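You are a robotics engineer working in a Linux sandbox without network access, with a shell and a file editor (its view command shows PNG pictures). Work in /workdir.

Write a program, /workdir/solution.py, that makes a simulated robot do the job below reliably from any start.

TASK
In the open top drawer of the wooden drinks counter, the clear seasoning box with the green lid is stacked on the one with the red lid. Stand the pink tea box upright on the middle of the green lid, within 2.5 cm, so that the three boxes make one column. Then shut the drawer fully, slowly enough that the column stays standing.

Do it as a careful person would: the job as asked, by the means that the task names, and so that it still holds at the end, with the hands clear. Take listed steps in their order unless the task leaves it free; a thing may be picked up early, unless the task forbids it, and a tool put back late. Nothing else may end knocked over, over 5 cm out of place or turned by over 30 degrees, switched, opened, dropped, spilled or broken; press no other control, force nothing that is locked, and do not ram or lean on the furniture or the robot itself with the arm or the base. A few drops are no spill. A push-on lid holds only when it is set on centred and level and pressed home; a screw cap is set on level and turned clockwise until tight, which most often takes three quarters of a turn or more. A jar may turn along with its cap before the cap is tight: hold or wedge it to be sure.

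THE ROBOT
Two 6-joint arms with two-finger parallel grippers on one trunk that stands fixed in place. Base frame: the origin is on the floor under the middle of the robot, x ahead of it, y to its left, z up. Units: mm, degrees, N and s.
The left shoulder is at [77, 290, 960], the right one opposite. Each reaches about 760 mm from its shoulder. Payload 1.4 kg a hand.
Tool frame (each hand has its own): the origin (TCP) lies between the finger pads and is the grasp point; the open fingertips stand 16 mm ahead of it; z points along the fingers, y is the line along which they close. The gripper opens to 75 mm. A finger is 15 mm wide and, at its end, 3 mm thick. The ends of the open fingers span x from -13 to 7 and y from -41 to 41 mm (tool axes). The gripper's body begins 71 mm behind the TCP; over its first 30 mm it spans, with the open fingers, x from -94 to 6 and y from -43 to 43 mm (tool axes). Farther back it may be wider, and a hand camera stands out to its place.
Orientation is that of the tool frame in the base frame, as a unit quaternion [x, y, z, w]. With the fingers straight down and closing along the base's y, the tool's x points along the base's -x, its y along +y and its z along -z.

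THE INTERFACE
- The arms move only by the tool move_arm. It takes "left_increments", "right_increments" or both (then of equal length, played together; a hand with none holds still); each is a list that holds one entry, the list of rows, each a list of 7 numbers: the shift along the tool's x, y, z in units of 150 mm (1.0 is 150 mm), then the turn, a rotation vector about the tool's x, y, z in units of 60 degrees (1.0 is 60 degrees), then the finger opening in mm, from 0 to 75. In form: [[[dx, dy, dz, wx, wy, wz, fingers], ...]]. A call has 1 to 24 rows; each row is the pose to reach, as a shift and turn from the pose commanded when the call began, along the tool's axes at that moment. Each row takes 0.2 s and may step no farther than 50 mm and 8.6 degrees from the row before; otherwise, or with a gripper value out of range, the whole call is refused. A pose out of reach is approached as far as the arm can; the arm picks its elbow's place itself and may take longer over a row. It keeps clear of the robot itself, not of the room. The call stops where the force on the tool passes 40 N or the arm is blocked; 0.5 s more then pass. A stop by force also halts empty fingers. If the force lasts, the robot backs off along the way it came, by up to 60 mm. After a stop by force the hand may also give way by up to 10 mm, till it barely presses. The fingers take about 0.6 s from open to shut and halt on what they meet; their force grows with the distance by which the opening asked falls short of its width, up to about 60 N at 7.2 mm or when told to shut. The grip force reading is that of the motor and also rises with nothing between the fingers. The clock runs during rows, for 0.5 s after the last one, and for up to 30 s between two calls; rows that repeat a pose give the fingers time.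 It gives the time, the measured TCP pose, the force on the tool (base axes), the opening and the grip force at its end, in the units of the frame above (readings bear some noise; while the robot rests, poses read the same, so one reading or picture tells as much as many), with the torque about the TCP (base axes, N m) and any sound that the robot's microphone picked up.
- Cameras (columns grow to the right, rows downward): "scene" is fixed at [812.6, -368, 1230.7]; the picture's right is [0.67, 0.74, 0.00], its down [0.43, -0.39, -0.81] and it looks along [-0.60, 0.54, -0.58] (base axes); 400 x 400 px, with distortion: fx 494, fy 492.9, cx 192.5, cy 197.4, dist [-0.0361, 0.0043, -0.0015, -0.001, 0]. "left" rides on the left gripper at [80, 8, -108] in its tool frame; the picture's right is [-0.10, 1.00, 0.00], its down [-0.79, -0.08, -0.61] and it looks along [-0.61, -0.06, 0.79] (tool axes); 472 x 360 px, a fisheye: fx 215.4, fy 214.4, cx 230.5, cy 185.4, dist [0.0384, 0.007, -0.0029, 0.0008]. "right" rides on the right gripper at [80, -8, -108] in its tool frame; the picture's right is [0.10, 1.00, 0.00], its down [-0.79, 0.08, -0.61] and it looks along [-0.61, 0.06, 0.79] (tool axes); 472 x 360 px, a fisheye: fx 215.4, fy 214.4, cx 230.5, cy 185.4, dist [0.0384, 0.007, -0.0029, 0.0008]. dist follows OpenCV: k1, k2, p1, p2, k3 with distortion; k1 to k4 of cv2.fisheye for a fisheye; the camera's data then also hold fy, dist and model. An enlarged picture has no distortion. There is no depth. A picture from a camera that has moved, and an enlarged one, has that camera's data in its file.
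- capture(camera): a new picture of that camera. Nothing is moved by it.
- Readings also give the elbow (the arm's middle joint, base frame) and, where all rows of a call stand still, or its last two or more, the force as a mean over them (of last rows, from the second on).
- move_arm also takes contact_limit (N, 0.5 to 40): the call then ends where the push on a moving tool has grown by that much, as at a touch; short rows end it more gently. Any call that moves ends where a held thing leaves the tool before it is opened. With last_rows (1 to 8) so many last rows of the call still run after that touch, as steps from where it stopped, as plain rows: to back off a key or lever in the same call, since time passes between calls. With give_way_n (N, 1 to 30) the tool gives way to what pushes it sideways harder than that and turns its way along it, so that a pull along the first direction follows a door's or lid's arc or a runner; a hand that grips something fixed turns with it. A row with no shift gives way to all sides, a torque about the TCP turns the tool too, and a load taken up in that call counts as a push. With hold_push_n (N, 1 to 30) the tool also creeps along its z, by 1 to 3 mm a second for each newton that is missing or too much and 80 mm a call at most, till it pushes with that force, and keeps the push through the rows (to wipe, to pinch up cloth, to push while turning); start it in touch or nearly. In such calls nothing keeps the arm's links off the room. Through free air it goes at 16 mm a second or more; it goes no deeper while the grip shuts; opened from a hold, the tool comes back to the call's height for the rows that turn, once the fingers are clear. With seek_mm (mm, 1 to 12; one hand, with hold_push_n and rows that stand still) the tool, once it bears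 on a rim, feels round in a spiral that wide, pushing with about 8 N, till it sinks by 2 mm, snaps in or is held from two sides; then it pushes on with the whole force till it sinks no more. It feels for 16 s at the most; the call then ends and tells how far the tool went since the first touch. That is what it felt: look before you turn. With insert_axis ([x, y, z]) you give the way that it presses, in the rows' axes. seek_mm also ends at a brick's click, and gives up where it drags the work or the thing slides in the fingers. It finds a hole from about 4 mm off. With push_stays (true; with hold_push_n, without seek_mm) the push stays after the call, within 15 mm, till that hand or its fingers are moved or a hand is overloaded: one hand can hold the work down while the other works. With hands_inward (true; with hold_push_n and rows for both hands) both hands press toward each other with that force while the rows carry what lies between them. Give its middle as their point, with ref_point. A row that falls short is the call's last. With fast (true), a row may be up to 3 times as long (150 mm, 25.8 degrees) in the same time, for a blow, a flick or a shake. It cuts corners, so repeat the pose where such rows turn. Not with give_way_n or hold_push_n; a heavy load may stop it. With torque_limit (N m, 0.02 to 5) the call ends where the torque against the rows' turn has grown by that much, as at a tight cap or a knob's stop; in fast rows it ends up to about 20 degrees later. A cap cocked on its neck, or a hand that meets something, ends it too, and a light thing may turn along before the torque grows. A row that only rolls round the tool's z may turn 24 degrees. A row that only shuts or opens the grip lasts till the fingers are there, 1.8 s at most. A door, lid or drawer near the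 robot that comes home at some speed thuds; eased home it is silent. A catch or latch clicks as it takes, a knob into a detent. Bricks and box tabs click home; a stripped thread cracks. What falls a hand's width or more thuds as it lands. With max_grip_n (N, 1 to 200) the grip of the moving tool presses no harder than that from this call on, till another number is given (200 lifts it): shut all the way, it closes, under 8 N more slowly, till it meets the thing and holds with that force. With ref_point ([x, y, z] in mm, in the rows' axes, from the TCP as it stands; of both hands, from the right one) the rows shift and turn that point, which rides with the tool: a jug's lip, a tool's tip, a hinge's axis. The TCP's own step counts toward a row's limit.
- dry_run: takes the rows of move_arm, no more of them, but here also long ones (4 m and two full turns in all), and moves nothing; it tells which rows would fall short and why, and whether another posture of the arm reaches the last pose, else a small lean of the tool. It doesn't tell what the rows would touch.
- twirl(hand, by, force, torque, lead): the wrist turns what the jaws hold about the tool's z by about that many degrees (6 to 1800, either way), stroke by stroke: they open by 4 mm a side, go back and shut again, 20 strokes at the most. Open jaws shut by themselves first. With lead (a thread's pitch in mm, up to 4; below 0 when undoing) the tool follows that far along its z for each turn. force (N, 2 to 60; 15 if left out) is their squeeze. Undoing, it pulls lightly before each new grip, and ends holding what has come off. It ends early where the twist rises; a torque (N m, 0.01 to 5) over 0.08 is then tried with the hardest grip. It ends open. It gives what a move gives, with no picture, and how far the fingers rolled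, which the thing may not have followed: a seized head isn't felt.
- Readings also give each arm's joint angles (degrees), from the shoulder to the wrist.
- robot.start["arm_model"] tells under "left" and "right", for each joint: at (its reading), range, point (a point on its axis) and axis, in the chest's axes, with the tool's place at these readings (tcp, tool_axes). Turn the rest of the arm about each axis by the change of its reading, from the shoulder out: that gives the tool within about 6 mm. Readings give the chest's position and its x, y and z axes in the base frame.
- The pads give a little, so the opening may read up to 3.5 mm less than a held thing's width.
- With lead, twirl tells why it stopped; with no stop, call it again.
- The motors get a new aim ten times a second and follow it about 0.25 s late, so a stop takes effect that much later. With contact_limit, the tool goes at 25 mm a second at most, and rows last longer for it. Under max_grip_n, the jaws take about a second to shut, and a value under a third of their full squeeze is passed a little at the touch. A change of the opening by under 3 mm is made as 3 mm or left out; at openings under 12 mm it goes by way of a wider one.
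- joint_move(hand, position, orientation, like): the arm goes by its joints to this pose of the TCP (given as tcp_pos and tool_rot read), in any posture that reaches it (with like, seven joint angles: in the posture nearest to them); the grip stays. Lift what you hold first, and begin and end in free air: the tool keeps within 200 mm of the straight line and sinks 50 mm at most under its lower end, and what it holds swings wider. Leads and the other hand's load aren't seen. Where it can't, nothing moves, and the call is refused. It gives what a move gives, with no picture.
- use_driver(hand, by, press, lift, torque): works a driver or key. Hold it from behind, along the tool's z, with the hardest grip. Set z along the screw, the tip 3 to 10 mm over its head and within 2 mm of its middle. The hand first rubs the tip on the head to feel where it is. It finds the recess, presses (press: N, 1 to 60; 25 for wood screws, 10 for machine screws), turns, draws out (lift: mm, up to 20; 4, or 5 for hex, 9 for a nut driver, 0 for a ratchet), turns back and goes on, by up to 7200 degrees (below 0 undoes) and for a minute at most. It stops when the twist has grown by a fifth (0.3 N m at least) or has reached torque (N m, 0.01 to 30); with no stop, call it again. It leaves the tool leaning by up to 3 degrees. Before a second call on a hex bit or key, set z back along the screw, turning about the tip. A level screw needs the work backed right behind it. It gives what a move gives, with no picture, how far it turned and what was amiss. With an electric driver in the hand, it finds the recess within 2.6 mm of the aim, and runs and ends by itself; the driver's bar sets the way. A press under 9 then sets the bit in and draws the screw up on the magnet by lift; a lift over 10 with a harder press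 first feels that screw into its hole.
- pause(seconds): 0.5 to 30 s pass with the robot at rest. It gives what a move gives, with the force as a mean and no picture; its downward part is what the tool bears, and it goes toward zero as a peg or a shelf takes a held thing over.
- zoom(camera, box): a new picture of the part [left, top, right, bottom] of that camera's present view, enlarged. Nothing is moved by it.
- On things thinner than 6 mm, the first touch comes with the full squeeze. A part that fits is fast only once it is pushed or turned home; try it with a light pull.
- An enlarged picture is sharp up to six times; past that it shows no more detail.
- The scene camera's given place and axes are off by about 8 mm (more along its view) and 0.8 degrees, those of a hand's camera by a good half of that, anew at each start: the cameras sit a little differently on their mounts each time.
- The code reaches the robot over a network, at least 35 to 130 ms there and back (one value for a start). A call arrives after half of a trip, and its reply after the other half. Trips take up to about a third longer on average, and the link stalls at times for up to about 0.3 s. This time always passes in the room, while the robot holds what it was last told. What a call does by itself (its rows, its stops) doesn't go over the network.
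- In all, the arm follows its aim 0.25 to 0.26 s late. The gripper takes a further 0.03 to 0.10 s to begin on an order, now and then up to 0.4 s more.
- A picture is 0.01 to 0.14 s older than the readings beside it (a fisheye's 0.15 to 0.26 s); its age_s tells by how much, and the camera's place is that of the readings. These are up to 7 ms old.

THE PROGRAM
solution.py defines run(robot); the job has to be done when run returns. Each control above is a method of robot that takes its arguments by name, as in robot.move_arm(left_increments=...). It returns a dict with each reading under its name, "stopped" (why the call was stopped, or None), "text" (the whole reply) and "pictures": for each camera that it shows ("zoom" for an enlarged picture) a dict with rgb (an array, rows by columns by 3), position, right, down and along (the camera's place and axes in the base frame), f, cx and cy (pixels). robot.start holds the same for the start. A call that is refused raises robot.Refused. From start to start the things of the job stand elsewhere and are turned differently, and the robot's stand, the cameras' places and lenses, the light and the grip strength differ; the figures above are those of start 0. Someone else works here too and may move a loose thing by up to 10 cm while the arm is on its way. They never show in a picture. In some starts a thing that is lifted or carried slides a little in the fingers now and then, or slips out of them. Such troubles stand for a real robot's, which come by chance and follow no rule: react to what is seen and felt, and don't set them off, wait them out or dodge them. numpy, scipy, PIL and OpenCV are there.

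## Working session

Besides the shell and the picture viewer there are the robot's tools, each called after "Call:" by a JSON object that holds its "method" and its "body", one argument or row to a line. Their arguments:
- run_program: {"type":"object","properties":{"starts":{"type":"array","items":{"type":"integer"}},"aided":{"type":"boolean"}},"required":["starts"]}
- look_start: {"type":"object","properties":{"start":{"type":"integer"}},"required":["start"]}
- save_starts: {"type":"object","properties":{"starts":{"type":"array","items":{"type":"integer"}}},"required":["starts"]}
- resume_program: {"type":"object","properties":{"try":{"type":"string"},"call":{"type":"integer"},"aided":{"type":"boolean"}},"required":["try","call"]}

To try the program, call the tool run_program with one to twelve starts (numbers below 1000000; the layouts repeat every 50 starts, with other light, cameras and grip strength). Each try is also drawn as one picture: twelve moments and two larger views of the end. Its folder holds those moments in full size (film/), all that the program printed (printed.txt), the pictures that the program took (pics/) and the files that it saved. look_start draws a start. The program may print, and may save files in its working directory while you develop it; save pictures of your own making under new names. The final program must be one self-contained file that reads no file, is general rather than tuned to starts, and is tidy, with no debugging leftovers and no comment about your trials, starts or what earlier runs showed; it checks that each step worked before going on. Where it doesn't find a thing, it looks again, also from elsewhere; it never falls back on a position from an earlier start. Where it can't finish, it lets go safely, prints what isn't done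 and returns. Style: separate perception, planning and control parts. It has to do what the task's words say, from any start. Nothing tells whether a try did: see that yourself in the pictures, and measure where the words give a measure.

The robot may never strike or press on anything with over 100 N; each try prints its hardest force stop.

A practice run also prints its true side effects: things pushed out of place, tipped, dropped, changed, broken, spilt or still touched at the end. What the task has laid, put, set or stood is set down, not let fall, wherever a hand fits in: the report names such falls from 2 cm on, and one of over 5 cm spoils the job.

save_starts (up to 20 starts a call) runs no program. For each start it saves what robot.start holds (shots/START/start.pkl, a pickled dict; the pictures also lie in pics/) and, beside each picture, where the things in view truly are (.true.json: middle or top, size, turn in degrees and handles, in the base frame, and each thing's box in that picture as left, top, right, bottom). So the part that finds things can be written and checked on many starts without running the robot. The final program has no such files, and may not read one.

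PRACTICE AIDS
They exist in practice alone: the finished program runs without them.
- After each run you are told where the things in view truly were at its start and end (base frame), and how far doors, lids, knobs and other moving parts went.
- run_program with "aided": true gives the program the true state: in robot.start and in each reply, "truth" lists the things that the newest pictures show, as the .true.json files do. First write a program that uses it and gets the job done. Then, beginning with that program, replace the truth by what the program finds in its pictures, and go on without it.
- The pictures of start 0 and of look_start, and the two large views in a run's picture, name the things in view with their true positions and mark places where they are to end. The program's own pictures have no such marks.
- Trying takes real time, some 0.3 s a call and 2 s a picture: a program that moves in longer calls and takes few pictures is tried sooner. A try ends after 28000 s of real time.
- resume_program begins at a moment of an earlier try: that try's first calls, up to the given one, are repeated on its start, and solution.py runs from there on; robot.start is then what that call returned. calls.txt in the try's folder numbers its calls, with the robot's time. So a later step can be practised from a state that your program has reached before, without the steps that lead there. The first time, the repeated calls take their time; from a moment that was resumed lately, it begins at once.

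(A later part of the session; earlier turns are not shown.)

```bash
cd /workdir; cat src/a_model.py src/a2_arm.py
```

```text
"""Stand the pink tea box on the green-lidded seasoning box, then ease the drawer shut.

Parts: models (sizes of the things and of the hand), perception (edge fits of those
models to pictures), planning (reach and clearance), control (moves) and the job.

Lengths are in mm, angles in degrees, poses are 4 x 4 matrices. The drawer frame has its
origin on the floor under the middle of the open drawer's front face, u (x) the way that
the drawer shuts, v (y) to its left and z up.
"""
import itertools
from dataclasses import dataclass, field, replace

import cv2
import numpy as np
from scipy.spatial.transform import Rotation


class Trouble(Exception):
    """A step of the job could not be done."""


class Setback(Trouble):
    """A step went wrong in a way that a fresh look and a new plan may mend."""


# ======================================================================================
# Models
# ======================================================================================

TEA_SIZE = (130.0, 65.0, 75.0)
LID_SIZE = (93.0, 70.5, 3.0)
LID_TOP = 714.5
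FLOOR = 574.0                     # of the drawer
PANEL_THICK, PANEL_HALF, PANEL_FOOT, PANEL_TOP = 13.5, 181.0, 563.0, 791.0
INNER_HALF, WALL_THICK, WALL_TOP, DRAWER_DEPTH = 169.3, 5.7, 773.5, 440.0
INNER_FRONT = PANEL_THICK + WALL_THICK
WORKTOP_UNDER, WORKTOP_TOP, OVERHANG = 808.0, 840.0, 20.5

OPEN = 75.0
TIP = 16.0                        # fingertips ahead of the TCP
# Outline of the open finger on the tool's +y side, as the hand's camera sees it.
FINGER_OUTER = ((6, 41.3, 12), (6, 43.4, 0), (6, 45.9, -12), (6, 53.5, -30), (6, 60.6, -47), (6, 62.5, -58))
FINGER_INNER = ((4, 37.8, 15), (-6.5, 37.5, 12), (-23.4, 38, -7), (-50, 40.7, -30))


def pose(position=(0, 0, 0), axes=None):
    matrix = np.eye(4)
    matrix[:3, 3] = position
    if axes is not None:
        matrix[:3, :3] = axes
    return matrix


def turn(*vector):
    """Rotation matrix of a rotation vector."""
    return cv2.Rodrigues(np.radians(np.array(vector, float)))[0]


def turn_vector(axes):
    return Rotation.from_matrix(axes).as_rotvec(degrees=True)


def level_pose(x, y, yaw, z=0.0):
    return pose((x, y, z), turn(0, 0, yaw))


def inverse(matrix):
    return pose(-matrix[:3, 3] @ matrix[:3, :3], matrix[:3, :3].T)


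def transform(matrix, points):
    return np.asarray(points, float) @ matrix[:3, :3].T + matrix[:3, 3]


def nudged(poses, change):
    """The poses shifted by change[:3] and turned about their own origins by change[3:]."""
    result = poses.copy()
    result[..., :3, 3] += change[:3]
    result[..., :3, :3] = turn(*change[3:]) @ poses[..., :3, :3]
    return result


def wrap(angle, period=360.0):
    return (angle + period / 2) % period - period / 2


@dataclass
class Block:
    """A cuboid: the pose of its middle and its half sizes."""
    pose: np.ndarray
    half: np.ndarray

    @staticmethod
    def spanning(xs, ys, zs):
        ends = np.array([xs, ys, zs], float)
        return Block(pose(ends.mean(1)), np.abs(ends[:, 1] - ends[:, 0]) / 2)

    def moved(self, matrix):
        return Block(matrix @ self.pose, self.half)

    def corners(self):
        return transform(self.pose, np.array(list(itertools.product((-1, 1), repeat=3))) * self.half)

    def distance(self, points):
        """Signed distance of points from the surface."""
        beyond = np.abs((points - self.pose[:3, 3]) @ self.pose[:3, :3]) - self.half
        return np.linalg.norm(np.maximum(beyond, 0), axis=-1) + np.minimum(beyond.max(-1), 0)

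    def entry(self, rays):
        """Multiple of each ray from the origin at which it enters the block, or inf."""
        eye = -self.pose[:3, 3] @ self.pose[:3, :3]
        slope = 1 / (rays @ self.pose[:3, :3] + 1e-12)
        low, high = (-self.half - eye) * slope, (self.half - eye) * slope
        enter, leave = np.minimum(low, high).max(-1), np.maximum(low, high).min(-1)
        return np.where((enter < leave) & (enter > 0), enter, np.inf)


@dataclass
class Layout:
    """What is known of the drawer and of the things in it."""
    drawer: np.ndarray                # x, y, yaw of the drawer frame in the base frame
    opening: float                    # how far the drawer stands out
    lid: np.ndarray = None            # u, v, yaw of the green lid
    tea: np.ndarray = None            # u, v, yaw of the tea box, if it rests somewhere
    tea_size: tuple = TEA_SIZE        # its length, width and height as it lies
    tea_foot: float = FLOOR

    @property
    def frame(self):
        return level_pose(*self.drawer)

    @property
    def tea_on_lid(self):
        return self.tea is not None and self.tea_foot == LID_TOP

    def pushed_in(self, distance):
        return replace(self, drawer=self.drawer + distance * self.frame[:3, 0], opening=self.opening - distance)

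    def blocks(self):
        """All known bodies by name, in the drawer frame."""
        outer, edge = INNER_HALF + WALL_THICK, self.opening - OVERHANG
        sides, heights = (PANEL_THICK, DRAWER_DEPTH), (PANEL_FOOT, WALL_TOP)
        blocks = {
            "panel": Block.spanning((0, PANEL_THICK), (-PANEL_HALF, PANEL_HALF), (PANEL_FOOT, PANEL_TOP)),
            "front": Block.spanning((PANEL_THICK, INNER_FRONT), (-outer, outer), heights),
            "left wall": Block.spanning(sides, (INNER_HALF, outer), heights),
            "right wall": Block.spanning(sides, (-outer, -INNER_HALF), heights),
            "floor": Block.spanning(sides, (-outer, outer), (PANEL_FOOT, FLOOR)),
            "worktop": Block.spanning((edge, edge + 500), (-450, 450), (WORKTOP_UNDER, WORKTOP_TOP)),
        }
        if self.lid is not None:
            half, under = np.array(LID_SIZE) / 2, LID_TOP - LID_SIZE[2]
            blocks["lid"] = Block(level_pose(*self.lid, under + half[2]), half)
            blocks["stack"] = Block(level_pose(*self.lid, (under + FLOOR) / 2),
                                    np.array([half[0], half[1], (under - FLOOR) / 2]))
        if self.tea is not None:
            half = np.array(self.tea_size) / 2
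            blocks["tea"] = Block(level_pose(*self.tea, self.tea_foot + half[2]), half)
        return blocks


SHOULDERS = {"left": (60.0, 300.0, 960.0), "right": (60.0, -300.0, 960.0)}
JOINT_RANGES = np.array([(-148, 173), (-88, 118), (2, 175), (-88, 88), (2, 178), (-118, 118)], float)
SHOULDER_LINK, UPPER_ARM, FOREARM, FOREARM_BEND, WRIST_LINK = 20.0, 264.0, 252.2, 13.76, 74.0
STIFFNESS = np.array((1400, 1400, 1400, 175, 175, 175))        # of the joints, in N mm per degree
FRICTION_LAG = np.array((0.25, 0.65, 0.4, 0.25, 0.2, 0.2))      # by which the moving joints trail their command
WRIST = np.array((-44.0, 0.0, -166.2))        # in the tool frame
# Sections (z, least x, outer y) through the open finger; x ends at 7 and y begins at OPEN / 2.
FINGER_SECTIONS = ((16, -8, 41), (8, -13, 42), (0, -18, 43.5), (-12, -30, 46), (-22, -42, 50), (-32, -56, 54.5),
                   (-45, -96, 61), (-58, -96, 62.5), (-72, -96, 62.5), (-86, -96, 62.5))


class Posture:
    """Where the joints of an arm lie for tool poses that are given in the base frame."""

    def __init__(self, hand, tools):
        side, shoulder = (1 if hand == "left" else -1), np.array(SHOULDERS[hand])
        x, y, z, self.tcp = (tools[..., :3, column] for column in range(4))
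        wrist = self.tcp + tools[..., :3, :3] @ WRIST
        swing = np.arctan2((wrist - shoulder)[..., 1], (wrist - shoulder)[..., 0])
        out = np.stack([np.cos(swing), np.sin(swing), 0 * swing], -1)
        up = np.broadcast_to((0.0, 0.0, 1.0), out.shape)
        across = np.cross(up, out)

        def dot(a, b):
            return (a * b).sum(-1)

        def slanted(angle):
            return np.sin(angle)[..., None] * out + np.cos(angle)[..., None] * up

        pitch = np.arctan2(-dot(z, out), -z[..., 2])
        motor = slanted(pitch + np.pi / 2)
        knuckle, root = wrist + WRIST_LINK * slanted(pitch), shoulder + SHOULDER_LINK * out
        span = np.linalg.norm(knuckle - root, axis=-1)
        lift = np.arctan2(dot(knuckle - root, out), (knuckle - root)[..., 2]) - np.arccos(
            np.clip((UPPER_ARM ** 2 + span ** 2 - FOREARM ** 2) / (2 * UPPER_ARM * span), -1, 1))
        bend = np.radians(180 + FOREARM_BEND) - np.arccos(
            np.clip((UPPER_ARM ** 2 + FOREARM ** 2 - span ** 2) / (2 * UPPER_ARM * FOREARM), -1, 1))
        joints = np.degrees(np.stack([
            -side * swing, lift, bend, pitch + np.pi - lift - bend,
            np.pi / 2 + side * np.arcsin(np.clip(dot(z, across), -1, 1)),
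            side * np.arctan2(-dot(y, motor), -dot(x, motor))], -1))
        self.margin = np.minimum(np.minimum(joints - JOINT_RANGES[:, 0], JOINT_RANGES[:, 1] - joints).min(-1),
                                 (UPPER_ARM + FOREARM - span) / 2)
        self.pivots = (root - SHOULDER_LINK * out, root, root + UPPER_ARM * slanted(lift), knuckle, wrist, wrist)
        self.axes = (up, across, across, across, motor, z)

    def balls(self):
        """Middles and radii of balls that cover the forearm and the wrist."""
        (elbow, knuckle, wrist), motor = self.pivots[2:5], self.axes[4]
        balls = [(wrist + reach * motor, 38.0) for reach in (0, 35, 66)]
        balls += [((knuckle + wrist) / 2 + 50 * motor, 30.0)]
        balls += [(knuckle + part * (elbow - knuckle), 42.0) for part in np.linspace(0, 1, 7)]
        return np.stack([middle for middle, _ in balls], -2), np.array([radius for _, radius in balls])

    def overshoot(self, way, force, point):
        """Shift and turn by which the command has to pass the tool as it moves this way and pushes at a point."""
        pivots, axes = np.array(self.pivots), np.array(self.axes)
        per_joint = np.c_[np.radians(np.cross(axes, self.tcp - pivots)), axes].T
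        torques = np.cross(point - pivots, force) * axes
        turning = np.linalg.lstsq(per_joint, way, rcond=None)[0] / max(np.linalg.norm(way), 1e-6)
        return per_joint @ (torques.sum(1) / STIFFNESS + FRICTION_LAG * np.tanh(30 * turning))


def hand_balls(hand, gap):
    """Middles and radii of balls that cover a hand, in its tool frame."""
    points = []
    for z, back, outer in FINGER_SECTIONS:
        for x in np.linspace(back, 7, 2 + int((7 - back) / 18)):
            points += [(x, side * (y + (gap - OPEN) / 2), z, 0) for y in (OPEN / 2, outer) for side in (-1, 1)]
    points += itertools.product(np.linspace(-94, 6, 6), (-43, 0, 43), (-71, -101), (0,))
    points += [(WRIST[0], 0, z, 34) for z in (-110, -140, -175)]
    aside = 8 if hand == "left" else -8
    points += [(84, aside, -113, 20)] + [(x, aside, -125, 9) for x in (0, 20, 40, 60)]
    points = np.array(points, float)
    return points[:, :3], points[:, 3]
```

```bash
cd /workdir; cat src/e_control.py
```

```text
# ======================================================================================
# Control
# ======================================================================================

ROW_TIME, MOST_ROWS, LONGEST_ROW = 0.2, 24, 34.0
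GRIP_FORCE, TEA_WEIGHT = 14.0, 1.9
PARKED = {"left": tool_pose((235, 310, 1000)), "right": tool_pose((235, -310, 1000))}
LOOKOUTS = [tool_pose((x, y, 1010), yaw, 10) for x, y, yaw in ((420, -120, 20), (480, -30, 40), (380, 30, 0), (450, -220, -25))]


class Arm:
    """One arm, moved by its true poses in the base frame; error leads from its readings to those."""

    def __init__(self, robot, hand):
        self.robot, self.hand = robot, hand
        self.take(robot.start)
        self.command, self.opening, self.held = self.read, OPEN, None
        self.error, self.doubt = np.zeros(6), 30.0
        picture = robot.start["pictures"][hand]
        self.given_mount = inverse(self.read) @ View(picture).pose
        mount = find_mount(picture, self.read)
        self.mount = self.given_mount if mount is None else mount

    def take(self, reply):
        self.read = pose(reply[self.hand + "_tcp_pos"], Rotation.from_quat(reply[self.hand + "_tool_rot"]).as_matrix())
        self.gap, self.force = reply[self.hand + "_finger_gap"], np.array(reply[self.hand + "_wrist_force"])

    @property
    def pose(self):
        return nudged(self.read, self.error)

    @property
    def lag(self):
        return difference(self.read, self.command)

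    @property
    def grips_tea(self):
        return self.opening == 0 and -8 < self.gap - TEA_SIZE[1] < 5

    def view(self, picture=None):
        """A picture of the hand's camera, new unless one is given."""
        view = View(picture or self.robot.capture(camera=self.hand)["pictures"][self.hand])
        view.mask_hand(self.mount, self.gap)
        self.read = view.pose @ inverse(self.given_mount)
        return view

    def play(self, aims, **options):
        """Command these poses of the readings, a row for each and more where they lie far apart."""
        aims = line([self.command, *aims], LONGEST_ROW)[1:]
        for first in range(0, len(aims), MOST_ROWS):
            part, before = aims[first:first + MOST_ROWS], self.read
            steps = inverse(self.command) @ part
            rows = [[*(step[:3, 3] / 150).tolist(), *(turn_vector(step[:3, :3]) / 60).tolist(), float(self.opening)]
                    for step in steps]
            reply = self.robot.move_arm(**{self.hand + "_increments": [rows]}, **options)
            self.take(reply)
            self.command = part[-1]
            self.doubt = min(self.doubt + 0.04 * stride(difference(self.read, before)), max(self.doubt, 18))
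            if reply["stopped"]:
                self.command = self.read
                raise Setback(reply["stopped"])
            if "out of reach" in reply["text"]:
                self.command = self.aim(self.pose, difference(self.read, before))
                raise Setback("a pose was out of reach")
            if self.held is not None and not self.grips_tea:
                raise Setback("the tea box has left the fingers")

    def aim(self, goal, way, force=(0, 0, 0), tip=(0, 0, 0)):
        """The command that brings the tool, going this way, to a true pose where its tip pushes with a force."""
        if self.held is not None:
            force, tip = (0, 0, TEA_WEIGHT), self.held.pose[:3, 3]
        goal = nudged(goal, -self.error)
        return nudged(goal, Posture(self.hand, goal).overshoot(way, np.array(force), transform(goal, tip)))

    def follow(self, corners, speed):
        """Go through these true poses in free air."""
        poses = line([self.pose, *corners], speed * ROW_TIME)
        aims = [self.aim(goal, difference(goal, start)) for start, goal in zip(poses, poses[1:])]
        self.play([self.aim(poses[0], difference(poses[1], poses[0])), *aims, aims[-1]])

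    def recalibrate(self, goal):
        """Mend the record of the command, which a stop may have spoilt, after a free move to this pose."""
        miss = difference(goal, self.pose)
        if stride(miss) > 10:
            self.command = nudged(self.command, -miss)

    def advance(self, goal, speed):
        """Go to a true pose with the command as far ahead of the tool as it is now."""
        aims = line([self.command, nudged(goal, -self.error - self.lag)], speed * ROW_TIME)
        self.play([*aims[1:], aims[-1]])

    def settle(self, goal, tolerance=1.5):
        """Creep up to a near pose in free air, in spite of the joints' friction."""
        for _ in range(5):
            if stride(difference(goal, self.pose) * (1, 1, 0.5, 0.3, 0.3, 0.3)) < tolerance:
                return
            self.advance(goal, 40)

    def press_along(self, goals, forces, tip):
        """Take the tip through true poses, a row for each, while it pushes with these forces."""
        way = difference(goals[-1], goals[0])
        self.play([self.aim(goal, way, force, tip) for goal, force in zip(goals, forces)])

    def lower(self, goal):
        """Lower the held box toward a true pose until something bears it; whether something did."""
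        self.follow([shifted(goal, 0, 0, 14)], 50)
        self.settle(shifted(goal, 0, 0, 14), 2.5)
        for _ in range(8):
            height = self.pose[2, 3] - goal[2, 3]
            self.advance(shifted(goal, 0, 0, height - 8), 25)
            if self.pose[2, 3] - goal[2, 3] > height - 2.5:
                return True
        return False

    def grip(self, opening):
        self.opening, self.held = opening, None
        self.play([self.command] * 6, max_grip_n=GRIP_FORCE)
```

```bash
cd /workdir; cat src/f_job.py
```

```text
# ======================================================================================
# The job
# ======================================================================================

MOST_ROUNDS = 16
HOME_PUSH = 24.0
DRAG_PRESS, FLOOR_FRICTION, DRAG_SLIP = 5.5, 0.45, 1.1
WELL_CENTRED = 12.0               # of the tea box on the lid


class Job:
    def __init__(self, robot):
        self.robot = robot
        self.arms = {hand: Arm(robot, hand) for hand in SHOULDERS}
        self.arm, self.layout, self.taken_from = self.arms["right"], None, None

    @property
    def errors(self):
        return {hand: arm.error for hand, arm in self.arms.items()}

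    @property
    def here(self):
        """Pose of the working hand in the drawer frame."""
        return inverse(self.layout.frame) @ self.arm.pose

    def space(self, **options):
        return Space(self.layout, self.arm.hand, self.arm.error, self.arm.gap, self.arm.held, **options)

    def scene_view(self):
        return View(self.robot.capture(camera="scene")["pictures"]["scene"])

    # ---------------------------------------------------------------------------- looking

    def find_things(self):
        """Find the drawer, best by the scene camera; failing that by a hand's, from one place after another."""
        found = []
        for hand, arm in self.arms.items():
            found.append(find_drawer(arm.view(self.robot.start["pictures"][hand]), arm.pose @ arm.mount, (2, 1.5)))
            arm.follow([PARKED[hand]], 200)
        view = self.scene_view()
        found.append(find_drawer(view, view.pose, (6, 0.6), [layout.drawer for layout in found if layout]))
        self.layout = next((layout for layout in reversed(found) if layout), None)
        for lookout in LOOKOUTS:
            if self.layout is None:
                self.arm.follow([lookout], 150)
                self.layout = find_drawer(self.arm.view(), self.arm.pose @ self.arm.mount, (2, 1.5))
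        if self.layout is None:
            raise Trouble("the drawer with the green lid was not found")

    def look(self, afresh=False):
        """Bring the layout and the working arm's error up to date; whether the picture allowed it."""
        arm = self.arm
        view = arm.view()
        if arm.held is not None:
            arm.held = find_held(view, arm.mount, arm.held) or arm.held
            view.mask_block(arm.held.moved(inverse(arm.mount)))
        found = track(view, arm.pose @ arm.mount, self.layout, arm.doubt, afresh)
        if found:
            camera, self.layout = found
            arm.error, arm.doubt = difference(camera @ inverse(arm.mount), arm.read), 3.0
        return bool(found)

    def survey(self):
        """Look the drawer over from above, from several places if need be."""
        for near in ((125, 20), (125, 90), (170, -40), (60, 20)):
            self.move(plan_view(self.layout, self.arm.hand, self.arm.error, near))
            if self.look(afresh=True) and self.layout.tea is not None:
                return
        raise Trouble("the tea box was not found in the drawer")

    # ----------------------------------------------------------------------------- moving

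    def way_to(self, goal):
        way = self.space().route(self.here, goal)
        if way is None:
            raise Setback("no clear way for the hand")
        return way

    def move(self, goal, speed=130):
        """Go to a pose in the open."""
        self.arm.follow(self.layout.frame @ np.array(self.way_to(goal)[1:]), speed)
        self.arm.recalibrate(self.layout.frame @ goal)

    def work_with(self, hand):
        if self.arm.hand != hand and stride(difference(self.arm.pose, PARKED[self.arm.hand])) > 50:
            self.move(inverse(self.layout.frame) @ PARKED[self.arm.hand], 200)
        self.arm = self.arms[hand]

    def travel(self, goal):
        """Go to the pose that goal() gives, and look again wherever the room gets tight."""
        for _ in range(10):
            poses = line(self.way_to(goal()), 10.0)
            gone = 10.0 * np.arange(len(poses))
            tight = (self.space().room(poses) < self.arm.doubt + 0.08 * gone) & (gone > 50)
            count = tight.argmax() if tight.any() else len(poses)
            self.arm.follow(self.layout.frame @ poses[count - 1:0:-2][::-1], 110)
            if stride(difference(poses[count - 1], self.here)) > 22:
                raise Setback("something held the hand up")
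            self.look()
            if count == len(poses) and stride(difference(goal(), poses[-1])) < 12:
                return
        raise Setback("the hand did not get to its place")

    def hover(self, tool, height):
        """Bring the hand to this height over a pose that is given in the tea box's frame."""
        planned = self.layout.tea

        def above(extra):
            if self.layout.tea is None or np.linalg.norm(wrap(self.layout.tea - planned, 180)) > 12:
                raise Setback("the tea box has been moved")
            if abs(self.layout.tea[2] - planned[2]) > 90:
                self.layout.tea[2] = planned[2] + wrap(self.layout.tea[2] - planned[2], 180)
            return shifted(self.layout.blocks()["tea"].pose @ tool, 0, 0, height + extra)

        self.travel(lambda: above(30))
        self.arm.follow([self.layout.frame @ above(8)], 60)
        self.look()
        self.arm.settle(self.layout.frame @ above(0))
        return above(-height)

    # ----------------------------------------------------------------------- the tea box

    def pick(self, plan):
        """Grasp the tea box and lift it clear of what it stood on."""
        arm = self.arm
        grasp = self.layout.frame @ self.hover(plan.tool, HOVER - 6)
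        arm.advance(grasp, 45)
        if arm.pose[2, 3] - grasp[2, 3] < 12:
            arm.grip(0)
        if not arm.grips_tea:
            arm.grip(OPEN)
            arm.follow([shifted(grasp, 0, 0, HOVER)], 60)
            raise Setback("the fingers did not get hold of the tea box")
        box = self.layout.blocks()["tea"]
        arm.held, self.taken_from = Block(inverse(plan.tool), box.half), box.pose
        self.layout = replace(self.layout, tea=None)
        arm.follow([shifted(grasp, 0, 0, 35)], 60)
        self.look()

    def placing(self, box):
        tool = plan_place(self.layout, self.arm.hand, self.arm.error, self.arm.held, box)
        if tool is None:
            raise Setback("the place for the tea box is out of reach with this grasp")
        return tool

    def carry_to_lid(self, plan):
        """Raise the held box beside the stack, take it across and stand it on the lid."""
        def target():
            return on_lid(self.layout, plan.yaw_on_lid)

        aside = self.here[1, 3] - self.layout.lid[1]
        beside = shifted(self.placing(target()), 0, aside, CARRY)
        if abs(aside) > 60 and self.space().ease(beside[None, None])[0] >= 0:
            self.travel(lambda: beside)
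        self.set_down(target, LID_TOP)

    def set_down(self, target, foot):
        """Stand the held box at the pose that target() gives, let go of it and draw the hand back."""
        arm = self.arm
        self.travel(lambda: shifted(self.placing(target()), 0, 0, CARRY))
        if not arm.lower(self.layout.frame @ self.placing(target())):
            raise Setback("nothing bore the tea box where it was to stand")
        box = self.here @ arm.held.pose
        arm.grip(OPEN)
        self.layout = replace(self.layout, tea=np.r_[box[:2, 3], np.degrees(np.arctan2(box[1, 0], box[0, 0]))],
                              tea_foot=foot)
        arm.follow([drawn_back(arm.pose)], 60)

    def free_hand(self):
        """After a setback, put back the tea box if it is still held, and open the fingers."""
        arm = self.arm
        if arm.held is not None:
            arm.take(self.robot.pause(seconds=1.0))
        if arm.held is not None and arm.grips_tea:
            self.look()
            self.set_down(lambda: self.taken_from, self.layout.tea_foot)
        elif arm.opening != OPEN:
            arm.grip(OPEN)

    def drag(self, plan):
        """Slide the tea box over the drawer's floor by a fingertip on its top."""
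        arm, frame = self.arm, self.layout.frame
        touch = frame @ self.hover(plan.tool, 7)
        shift, tip = frame[:3, :3] @ plan.shift, fingertip(plan.tool)
        down = np.array((0, 0, -DRAG_PRESS))
        pull = down + FLOOR_FRICTION * (DRAG_PRESS + TEA_WEIGHT) * shift / np.linalg.norm(shift)
        arm.advance(touch, 25)
        arm.press_along([touch] * 6, np.linspace(0 * down, (down + pull) / 2, 6), tip)
        height = transform(arm.pose, tip)[2]
        print("touch", difference(self.here, inverse(frame) @ touch), transform(self.here, tip) - transform(inverse(frame) @ touch, tip))
        stations = line([touch, shifted(touch, *(DRAG_SLIP * shift))], 20)
        for start, goal in zip(stations, stations[1:]):
            goals = line([start, goal], 5)
            arm.press_along(goals, [pull] * len(goals), tip)
            print("drag", difference(self.here, inverse(frame) @ goal), transform(self.here, tip) - transform(inverse(frame) @ goal, tip))
            if abs(transform(arm.pose, tip)[2] - height) > 7:
                break
        arm.press_along([arm.pose] * 4, np.linspace(down, 0 * down, 4), tip)
        self.layout = replace(self.layout, tea=self.layout.tea + plan.shift)
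        arm.follow([shifted(arm.pose, 0, 0, 30)], 60)

    def column_stands(self):
        return self.layout.tea_on_lid and np.linalg.norm((self.layout.tea - self.layout.lid)[:2]) < WELL_CENTRED

    def build_column(self):
        spots = good_spots(self.layout, self.errors)
        plan = self.layout.tea is not None and plan_step(self.layout, self.errors, spots)
        self.work_with(plan.hand if plan else "right")
        for _ in range(MOST_ROUNDS):
            try:
                self.free_hand()
                self.survey()
                if self.column_stands():
                    return
                if self.layout.tea_size != TEA_SIZE:
                    raise Trouble("the tea box has fallen over")
                plan = plan_step(self.layout, self.errors, spots)
                if plan is None:
                    raise Trouble("no hand can get at the tea box")
                if plan.hand != self.arm.hand:
                    self.work_with(plan.hand)
                elif plan.shift is not None:
                    self.drag(plan)
                else:
                    self.pick(plan)
                    self.carry_to_lid(plan)
            except Setback as setback:
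                print(f"Trying again: {setback}.")
        raise Trouble("the tea box did not come to stand on the lid")

    # ------------------------------------------------------------------------ the drawer

    def shut_drawer(self):
        """Push the drawer's front with the shut fingers, creeping at the end, until it bears against its stop."""
        plan = plan_push(self.layout, self.errors)
        if plan is None:
            raise Trouble("no hand can push the drawer all the way")
        hand, (first, last) = plan
        self.work_with(hand)
        arm, frame, opening = self.arm, self.layout.frame, self.layout.opening
        if arm.doubt > 20:
            self.move(plan_view(self.layout, hand, arm.error))
            self.look()

        def at(depth):
            part = np.clip(depth / opening, 0, 1)
            return frame @ shifted(nudged(first, part * difference(last, first)), depth - part * opening, 0, 0)

        def depth():
            return transform(inverse(frame) @ arm.pose, (0, 0, TIP))[0]

        arm.grip(0)
        self.move(shifted(first, -STAND_OFF, 0, 0))
        arm.settle(at(-15), 4)
        for _ in range(50):
            before = depth()
            step = min(40, opening - 14 - before) if before < opening - 20 else 5
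            arm.advance(at(before + step), 45 if step > 5 else 3)
            print("push", round(depth(), 1), "off", difference(arm.pose, at(depth())), "F", arm.force @ frame[:3, :3])
            if depth() - before < 1.5 and -arm.force @ frame[:3, 0] > HOME_PUSH:
                break
        reached = depth()
        self.layout = self.layout.pushed_in(min(reached, opening))
        arm.follow([at(reached - 80)], 80)
        if reached < opening - 15:
            raise Trouble(f"the drawer stopped {opening - reached:.0f} mm short of shut")

    def withdraw(self):
        """Let go of whatever is held, and take the working hand out of the way."""
        self.free_hand()
        self.move(inverse(self.layout.frame) @ PARKED[self.arm.hand], 170)


def run(robot):
    job = Job(robot)
    try:
        job.find_things()
        job.build_column()
        job.shut_drawer()
    except (Trouble, robot.Refused) as trouble:
        print(f"Not done: {trouble}.")
    job.withdraw()
```

```bash
cd /workdir; cat src/d_plan.py
```

```text
# ======================================================================================
# Planning (all poses in the drawer frame)
# ======================================================================================

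LEAST_ROOM, LEAST_MARGIN = 7.0, 4.0     # from obstacles (mm) and from the joints' ends (degrees)
GRASP_DEPTH = 26.0                      # of the TCP under the top of the tea box
HOVER = GRASP_DEPTH + TIP + 14.0        # of the TCP over its place in the grasp
CARRY = 32.0                            # of the carried box over the lid
DRAG_INSET = 11.0                       # of the dragging fingertip from the edge of the box's top
STAND_OFF = 40.0                        # of the fingertips from the drawer's front before they push
VIEW_HEIGHT = 885.0                     # of the TCP while its camera looks the drawer over
BEAM = Block.spanning((-130, 130), (-420, 420), (820, 890))       # of the robot, in the base frame
TRUNK = Block.spanning((-110, 110), (-110, 110), (0, 1500))


def tool_pose(position, yaw=0.0, lean=0.0, roll=0.0):
    """Fingers down and the camera behind them; lean points them ahead and roll to the left."""
    return pose(position, turn(0, 0, yaw) @ turn(roll, 0, 0) @ turn(0, -lean, 0) @ np.diag([-1.0, 1.0, -1.0]))


def shifted(poses, *shift):
    return pose(shift) @ poses


def difference(goal, start):
    """Shift and rotation vector that lead from one pose to the other."""
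    return np.r_[goal[:3, 3] - start[:3, 3], turn_vector(goal[:3, :3] @ start[:3, :3].T)]


def stride(change):
    return max(np.linalg.norm(change[:3]), 4 * np.linalg.norm(change[3:]))


def line(corners, step):
    """Poses along straight lines through the corners, from the first on."""
    poses = [corners[0]]
    for start, goal in zip(corners, corners[1:]):
        change = difference(goal, start)
        count = max(1, int(np.ceil(stride(change) / step)))
        poses += [nudged(start, change * index / count) for index in range(1, count + 1)]
    return np.array(poses)


class Space:
    """Reach and clearance of one arm in a layout; held is the tea box in the tool frame."""

    def __init__(self, layout, hand, error, gap=OPEN, held=None, ignore=(), least_room=LEAST_ROOM):
        self.frame, self.hand, self.error, self.least_room = layout.frame, hand, error, least_room
        edge = layout.opening - OVERHANG
        blocks = layout.blocks()
        blocks["crockery"] = Block.spanning((edge + 15, edge + 500), (-700, 700), (WORKTOP_TOP, 970))
        blocks["counter"] = Block.spanning((layout.opening - 30, edge + 500), (-700, 700), (0, PANEL_FOOT))
        for side in (-1, 1):
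            blocks[f"doors {side}"] = Block.spanning((layout.opening - 35, edge + 500), (side * 200, side * 700),
                                                     (0, WORKTOP_UNDER))
        blocks["handle"] = Block.spanning((-35, 0), (-90, 90), (690, 712))
        blocks["beam"], blocks["trunk"] = (part.moved(inverse(self.frame)) for part in (BEAM, TRUNK))
        self.blocks = {name: block for name, block in blocks.items() if name not in ignore}
        self.points, self.radii = hand_balls(hand, gap)
        if held is not None:
            grid = np.array(list(itertools.product(np.linspace(-1, 1, 7), (-1, 0, 1), (-1, 0, 1))))
            self.points = np.vstack([self.points, transform(held.pose, grid * held.half)])
            self.radii = np.r_[self.radii, np.zeros(len(grid))]

    def margin(self, tools):
        """Distance of the joints from their ends at each of these poses."""
        return Posture(self.hand, nudged(self.frame @ tools, -self.error)).margin

    def room(self, tools, names=None):
        """Clearance of the arm, from all bodies or from the named ones, at each of these poses."""
        middles, radii = Posture(self.hand, self.frame @ tools).balls()
        points = np.concatenate([self.points @ np.swapaxes(tools[..., :3, :3], -1, -2) + tools[..., None, :3, 3],
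                                 transform(inverse(self.frame), middles)], -2)
        radii = np.r_[self.radii, radii]
        return np.min([(self.blocks[name].distance(points) - radii).min(-1) for name in names or self.blocks], 0)

    def reach(self, tools):
        """How easily each row of poses is reached: under 0 it is not, and 1 is with room to spare."""
        return np.minimum((self.margin(tools).min(-1) - LEAST_MARGIN) / 5, 1)

    def ease(self, tools):
        """The same, with clearance taken into account."""
        ease = self.reach(tools)
        for column in range(tools.shape[1]):
            able = ease >= 0
            if able.any():
                ease[able] = np.minimum(ease[able], (self.room(tools[able, column]) - self.least_room) / 8)
        return ease

    def route(self, start, goal):
        """Corners of a short way between two poses that keeps clear, or None."""
        ends = np.array([start, goal])
        rooms, least_margin = np.minimum(self.room(ends), 25), min(2.0, self.margin(ends).min())

        def ways():
            yield [start, goal]
            shifts = itertools.product((0, -25, -60, -110, -180, 30), (0, -40, 40), (0, 30, 70, 120, 180, 250))
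            vias = np.array([shifted(nudged(start, part * difference(goal, start)), *shift)
                             for shift in shifts for part in (0, 0.5, 1)])
            yield from sorted(([start, via, goal] for via in vias[self.ease(vias[:, None]) > 0]),
                              key=lambda way: stride(difference(way[1], start)) + stride(difference(goal, way[1])))

        best = (-5.0, None)
        for way in ways():
            poses = line(way, 12.0)
            spare = 4 * (self.margin(poses).min() - least_margin + 0.1)
            if spare > best[0]:
                from_ends = np.linalg.norm(poses[:, None, :3, 3] - ends[:, :3, 3], axis=-1)
                wanted = np.minimum((rooms + 0.06 * from_ends).min(1), 25) - 2
                spare = min(spare, (self.room(poses) - wanted).min())
            if spare >= 0:
                return way
            if spare > best[0]:
                best = (spare, way)
        return best[1]


@dataclass
class Plan:
    """A hand and its pose in the tea box's frame: for a grasp, or for a fingertip on the top."""
    hand: str
    tool: np.ndarray
    merit: float
    yaw_on_lid: float = None          # if the box is grasped
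    shift: np.ndarray = None          # if it is dragged


def on_lid(layout, yaw):
    """Pose of the tea box as it is to stand on the lid."""
    return level_pose(*layout.lid[:2], layout.lid[2] + yaw, LID_TOP + TEA_SIZE[2] / 2)


def drawn_back(tools):
    return tools @ pose((0, 0, -HOVER - 10))


def plan_pick(layout, errors):
    """The best grasp of the tea box, where it stands, with which a hand also reaches the lid; or None."""
    ways = np.array(list(itertools.product((0, 180), range(-30, 46, 3), range(-40, 41, 8))), float)
    grasps = np.array([tool_pose((offset, 0, TEA_SIZE[2] / 2 - GRASP_DEPTH), flip, lean) for flip, lean, offset in ways])
    costs = (ways[:, 2] / 36) ** 2 + np.abs(ways[:, 1]) / 150 + ways[:, 0] / 600
    taking = layout.blocks()["tea"].pose @ grasps
    taking = np.stack([taking, shifted(taking, 0, 0, HOVER)], 1)
    best = None
    for yaw, hand in itertools.product((0, 180, -15, 15, 165, 195), SHOULDERS):
        space = Space(layout, hand, errors[hand], ignore=("tea",))
        placing = on_lid(layout, yaw) @ grasps
        tools = np.concatenate([taking, np.stack([placing, shifted(placing, 0, 0, CARRY), drawn_back(placing)], 1)], 1)
        reach, cost = space.reach(tools), costs + abs(wrap(yaw, 180)) / 25
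        hopeful = np.flatnonzero((reach >= 0) & (reach - cost > (best.merit if best else -np.inf)))
        if len(hopeful):
            ease = space.ease(tools[hopeful])
            merits = np.where(ease >= 0, ease - cost[hopeful], -np.inf)
            if merits.max() > (best.merit if best else -np.inf):
                best = Plan(hand, grasps[hopeful[merits.argmax()]], merits.max(), yaw_on_lid=yaw)
    return best


def plan_place(layout, hand, error, held, box):
    """The tool pose that best stands the held box at this pose, or turned by half a turn; or None."""
    ways = np.array(list(itertools.product((0, 180), range(-24, 25, 8), (-8, 0, 8), (-8, 0, 8), range(-12, 13, 3))), float)
    tools = np.array([box @ level_pose(du, dv, flip + yaw) @ pose(axes=turn(0, tilt, 0))
                      for flip, yaw, du, dv, tilt in ways]) @ inverse(held.pose)
    ease = Space(layout, hand, error).ease(np.stack([tools, shifted(tools, 0, 0, CARRY), drawn_back(tools)], 1))
    merits = np.where(ease > -0.5, 2 * np.minimum(ease, 0.5), -np.inf) - np.abs(ways[:, 1:]) @ (0.02, 0.08, 0.12, 0.15)
    merits -= ways[:, 0] / 100
    return tools[merits.argmax()] if np.isfinite(merits.max()) else None


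def good_spots(layout, errors):
    """Rows of u, v and merit for the places on the drawer's floor from which the tea box could be picked."""
    layout, us, spots = replace(layout, tea_size=TEA_SIZE, tea_foot=FLOOR), np.arange(135, 241, 15), []
    for v in (48, 65, 84):
        picks = [plan_pick(replace(layout, tea=np.array([u, v, 0.0])), errors) for u in us]
        merits = np.convolve([pick.merit if pick else -2.5 for pick in picks], (0.25, 0.5, 0.25), "valid")
        spots += [(u, v, merit) for u, merit, pick in zip(us[1:], merits, picks[1:]) if pick]
    return np.array(spots)


def drag_goals(layout, spots):
    """(worth, shift) of the straight slides that leave the tea box in a better place, best first."""
    def worth(place):
        return np.max(spots[:, 2] - np.linalg.norm(spots[:, :2] - place, axis=1) / 30)

    blocks, here = layout.blocks(), layout.tea[:2]
    rim = transform(blocks["tea"].pose, np.array(list(itertools.product(np.linspace(-1, 1, 9), (-1, 0, 1), (0,))))
                    * blocks["tea"].half)

    def room(shift):
        return min(blocks[name].distance(rim + shift).min() for name in ("front", "left wall", "right wall", "stack"))

    angles = np.radians(np.arange(0, 360, 15))
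    shifts = [np.r_[spot[:2] - here, 0] for spot in spots]
    shifts += [length * np.array([np.cos(angle), np.sin(angle), 0]) for angle in angles for length in (25, 40, 60)]
    goals = [(worth(here + shift[:2]) - np.linalg.norm(shift) / 250, shift) for shift in shifts
             if np.linalg.norm(shift) > 12 and all(room(part * shift) > min(room(0), 8) - 1 for part in (0.3, 0.6, 1))]
    return sorted((goal for goal in goals if goal[0] > min(worth(here) + 0.3, spots[:, 2].max() - 0.6)),
                  key=lambda goal: -goal[0])


def fingertip(tool):
    """The corner of a fingertip, in the tool frame, that touches a box's top when the open hand leans this way."""
    return np.array([-7 * np.sign(tool[2, 0]), OPEN / 2 * np.sign(tool[2, 1]), TIP])


def plan_drag(layout, errors, spots):
    """The best way to slide the tea box toward the spots by a fingertip on its top, or None."""
    box = layout.blocks()["tea"]
    ways = np.array(list(itertools.product((-1, 1), range(-52, 53, 13), range(-32, 41, 8), (20, 27), (-14, 0, 14))))
    points = np.c_[ways[:, 1], ways[:, 0] * (box.half[1] - DRAG_INSET), np.full(len(ways), box.half[2])]
    touches = [tool_pose(point, yaw, lean, side * roll) for point, (side, _, lean, roll, yaw) in zip(points, ways)]
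    touches = np.array([touch @ pose(-fingertip(touch)) for touch in touches])
    costs = (ways[:, 1] / 70) ** 2 + (ways[:, 2] / 70) ** 2 + np.abs(ways[:, 4]) / 100
    starts, goals, best = box.pose @ touches, drag_goals(layout, spots), None
    for hand in SHOULDERS:
        space = Space(layout, hand, errors[hand], ignore=("tea",))
        ease = space.ease(np.stack([starts, shifted(starts, 0, 0, 30)], 1))
        for worth, shift in goals:
            way = shift[:2] @ box.pose[:2, :2] / np.linalg.norm(shift) + 1e-9
            ahead = ((np.sign(way) * box.half[:2] - points[:, :2]) / way).min(1)
            gain = worth - costs + np.minimum(ahead - 60, 0) / 40
            hopeful = np.flatnonzero((ease >= 0) & (ahead > 48) & (ease + gain > (best.merit if best else -np.inf)))
            if len(hopeful):
                ends = shifted(starts[hopeful], *shift)
                both = np.minimum(ease[hopeful], space.ease(np.stack([ends, shifted(ends, 0, 0, 30)], 1)))
                merits = np.where(both >= 0, both + gain[hopeful], -np.inf)
                if merits.max() > (best.merit if best else -np.inf):
                    best = Plan(hand, touches[hopeful[merits.argmax()]], merits.max(), shift=shift)
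    return best


def plan_step(layout, errors, spots):
    """What to do with the tea box next: to pick it or, from where that is awkward, to drag it; or None."""
    pick = plan_pick(layout, errors)
    if layout.tea_on_lid or not len(spots) or (pick and pick.merit > spots[:, 2].max() - 0.9):
        return pick
    return plan_drag(layout, errors, spots) or pick


def plan_view(layout, hand, error, near=(125, 20)):
    """A pose over the drawer from which this hand's camera sees into it."""
    ways = np.array(list(itertools.product(range(35, 176, 15), range(-70, 111, 15), (-30, -15, 0), (0, 8, 16, 24))))
    tools = np.array([tool_pose((u, v, VIEW_HEIGHT), yaw, lean) for u, v, yaw, lean in ways])
    costs = (((ways - (*near, 0, 0)) / (60, 60, 40, 25)) ** 2).sum(1)
    return tools[np.argmax(4 * Space(layout, hand, error, least_room=35).ease(tools[:, None]) - costs)]


def plan_push(layout, errors):
    """The hand, and its poses with the shut fingertips on the drawer's front when open and when shut; or None."""
    aims = np.array(list(itertools.product(range(-45, 46, 15), range(10, 91, 10))), float)
    drawer, best = ("panel", "handle", "front", "left wall", "right wall", "floor", "lid", "stack", "tea"), None
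    for hand in SHOULDERS:
        before = Space(layout, hand, errors[hand], gap=0)
        behind = Space(layout, hand, errors[hand], gap=0, ignore=drawer, least_room=20)
        for v, z, spin in itertools.product(range(-135, 136, 45), (660, 745), (0, -90, 90, 180)):
            tools = np.array([tool_pose((0, v, z), *aim) @ pose((0, 0, -TIP), turn(0, 0, spin)) for aim in aims])
            lever = np.linalg.norm((tools[:, :3, :3] @ ((0, 0, TIP) - WRIST))[:, 1:], axis=1)
            firsts = before.ease(np.stack([shifted(tools, -back, 0, 0) for back in (16, STAND_OFF)], 1))
            lasts = np.minimum(behind.ease(shifted(tools, layout.opening, 0, 0)[:, None]),
                               behind.reach(shifted(tools, layout.opening + 20, 0, 0)[:, None]))
            lasts[before.room(shifted(tools, -16, 0, 0), ("panel", "handle")) < LEAST_ROOM] = -1
            firsts, lasts = (np.where(ease >= 0, ease - lever / 80, -np.inf) for ease in (firsts, lasts))
            merits = firsts[:, None] + lasts - np.linalg.norm(aims[:, None] - aims, axis=-1) / 100 - abs(v) / 500
            first, last = np.unravel_index(merits.argmax(), merits.shape)
            if merits[first, last] > (best[0] if best else -np.inf):
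                ends = [tools[first], shifted(tools[last], layout.opening, 0, 0)]
                if behind.ease(line(ends, 40)[None])[0] >= 0:
                    best = (merits[first, last], hand, ends)
    return best and best[1:]
```

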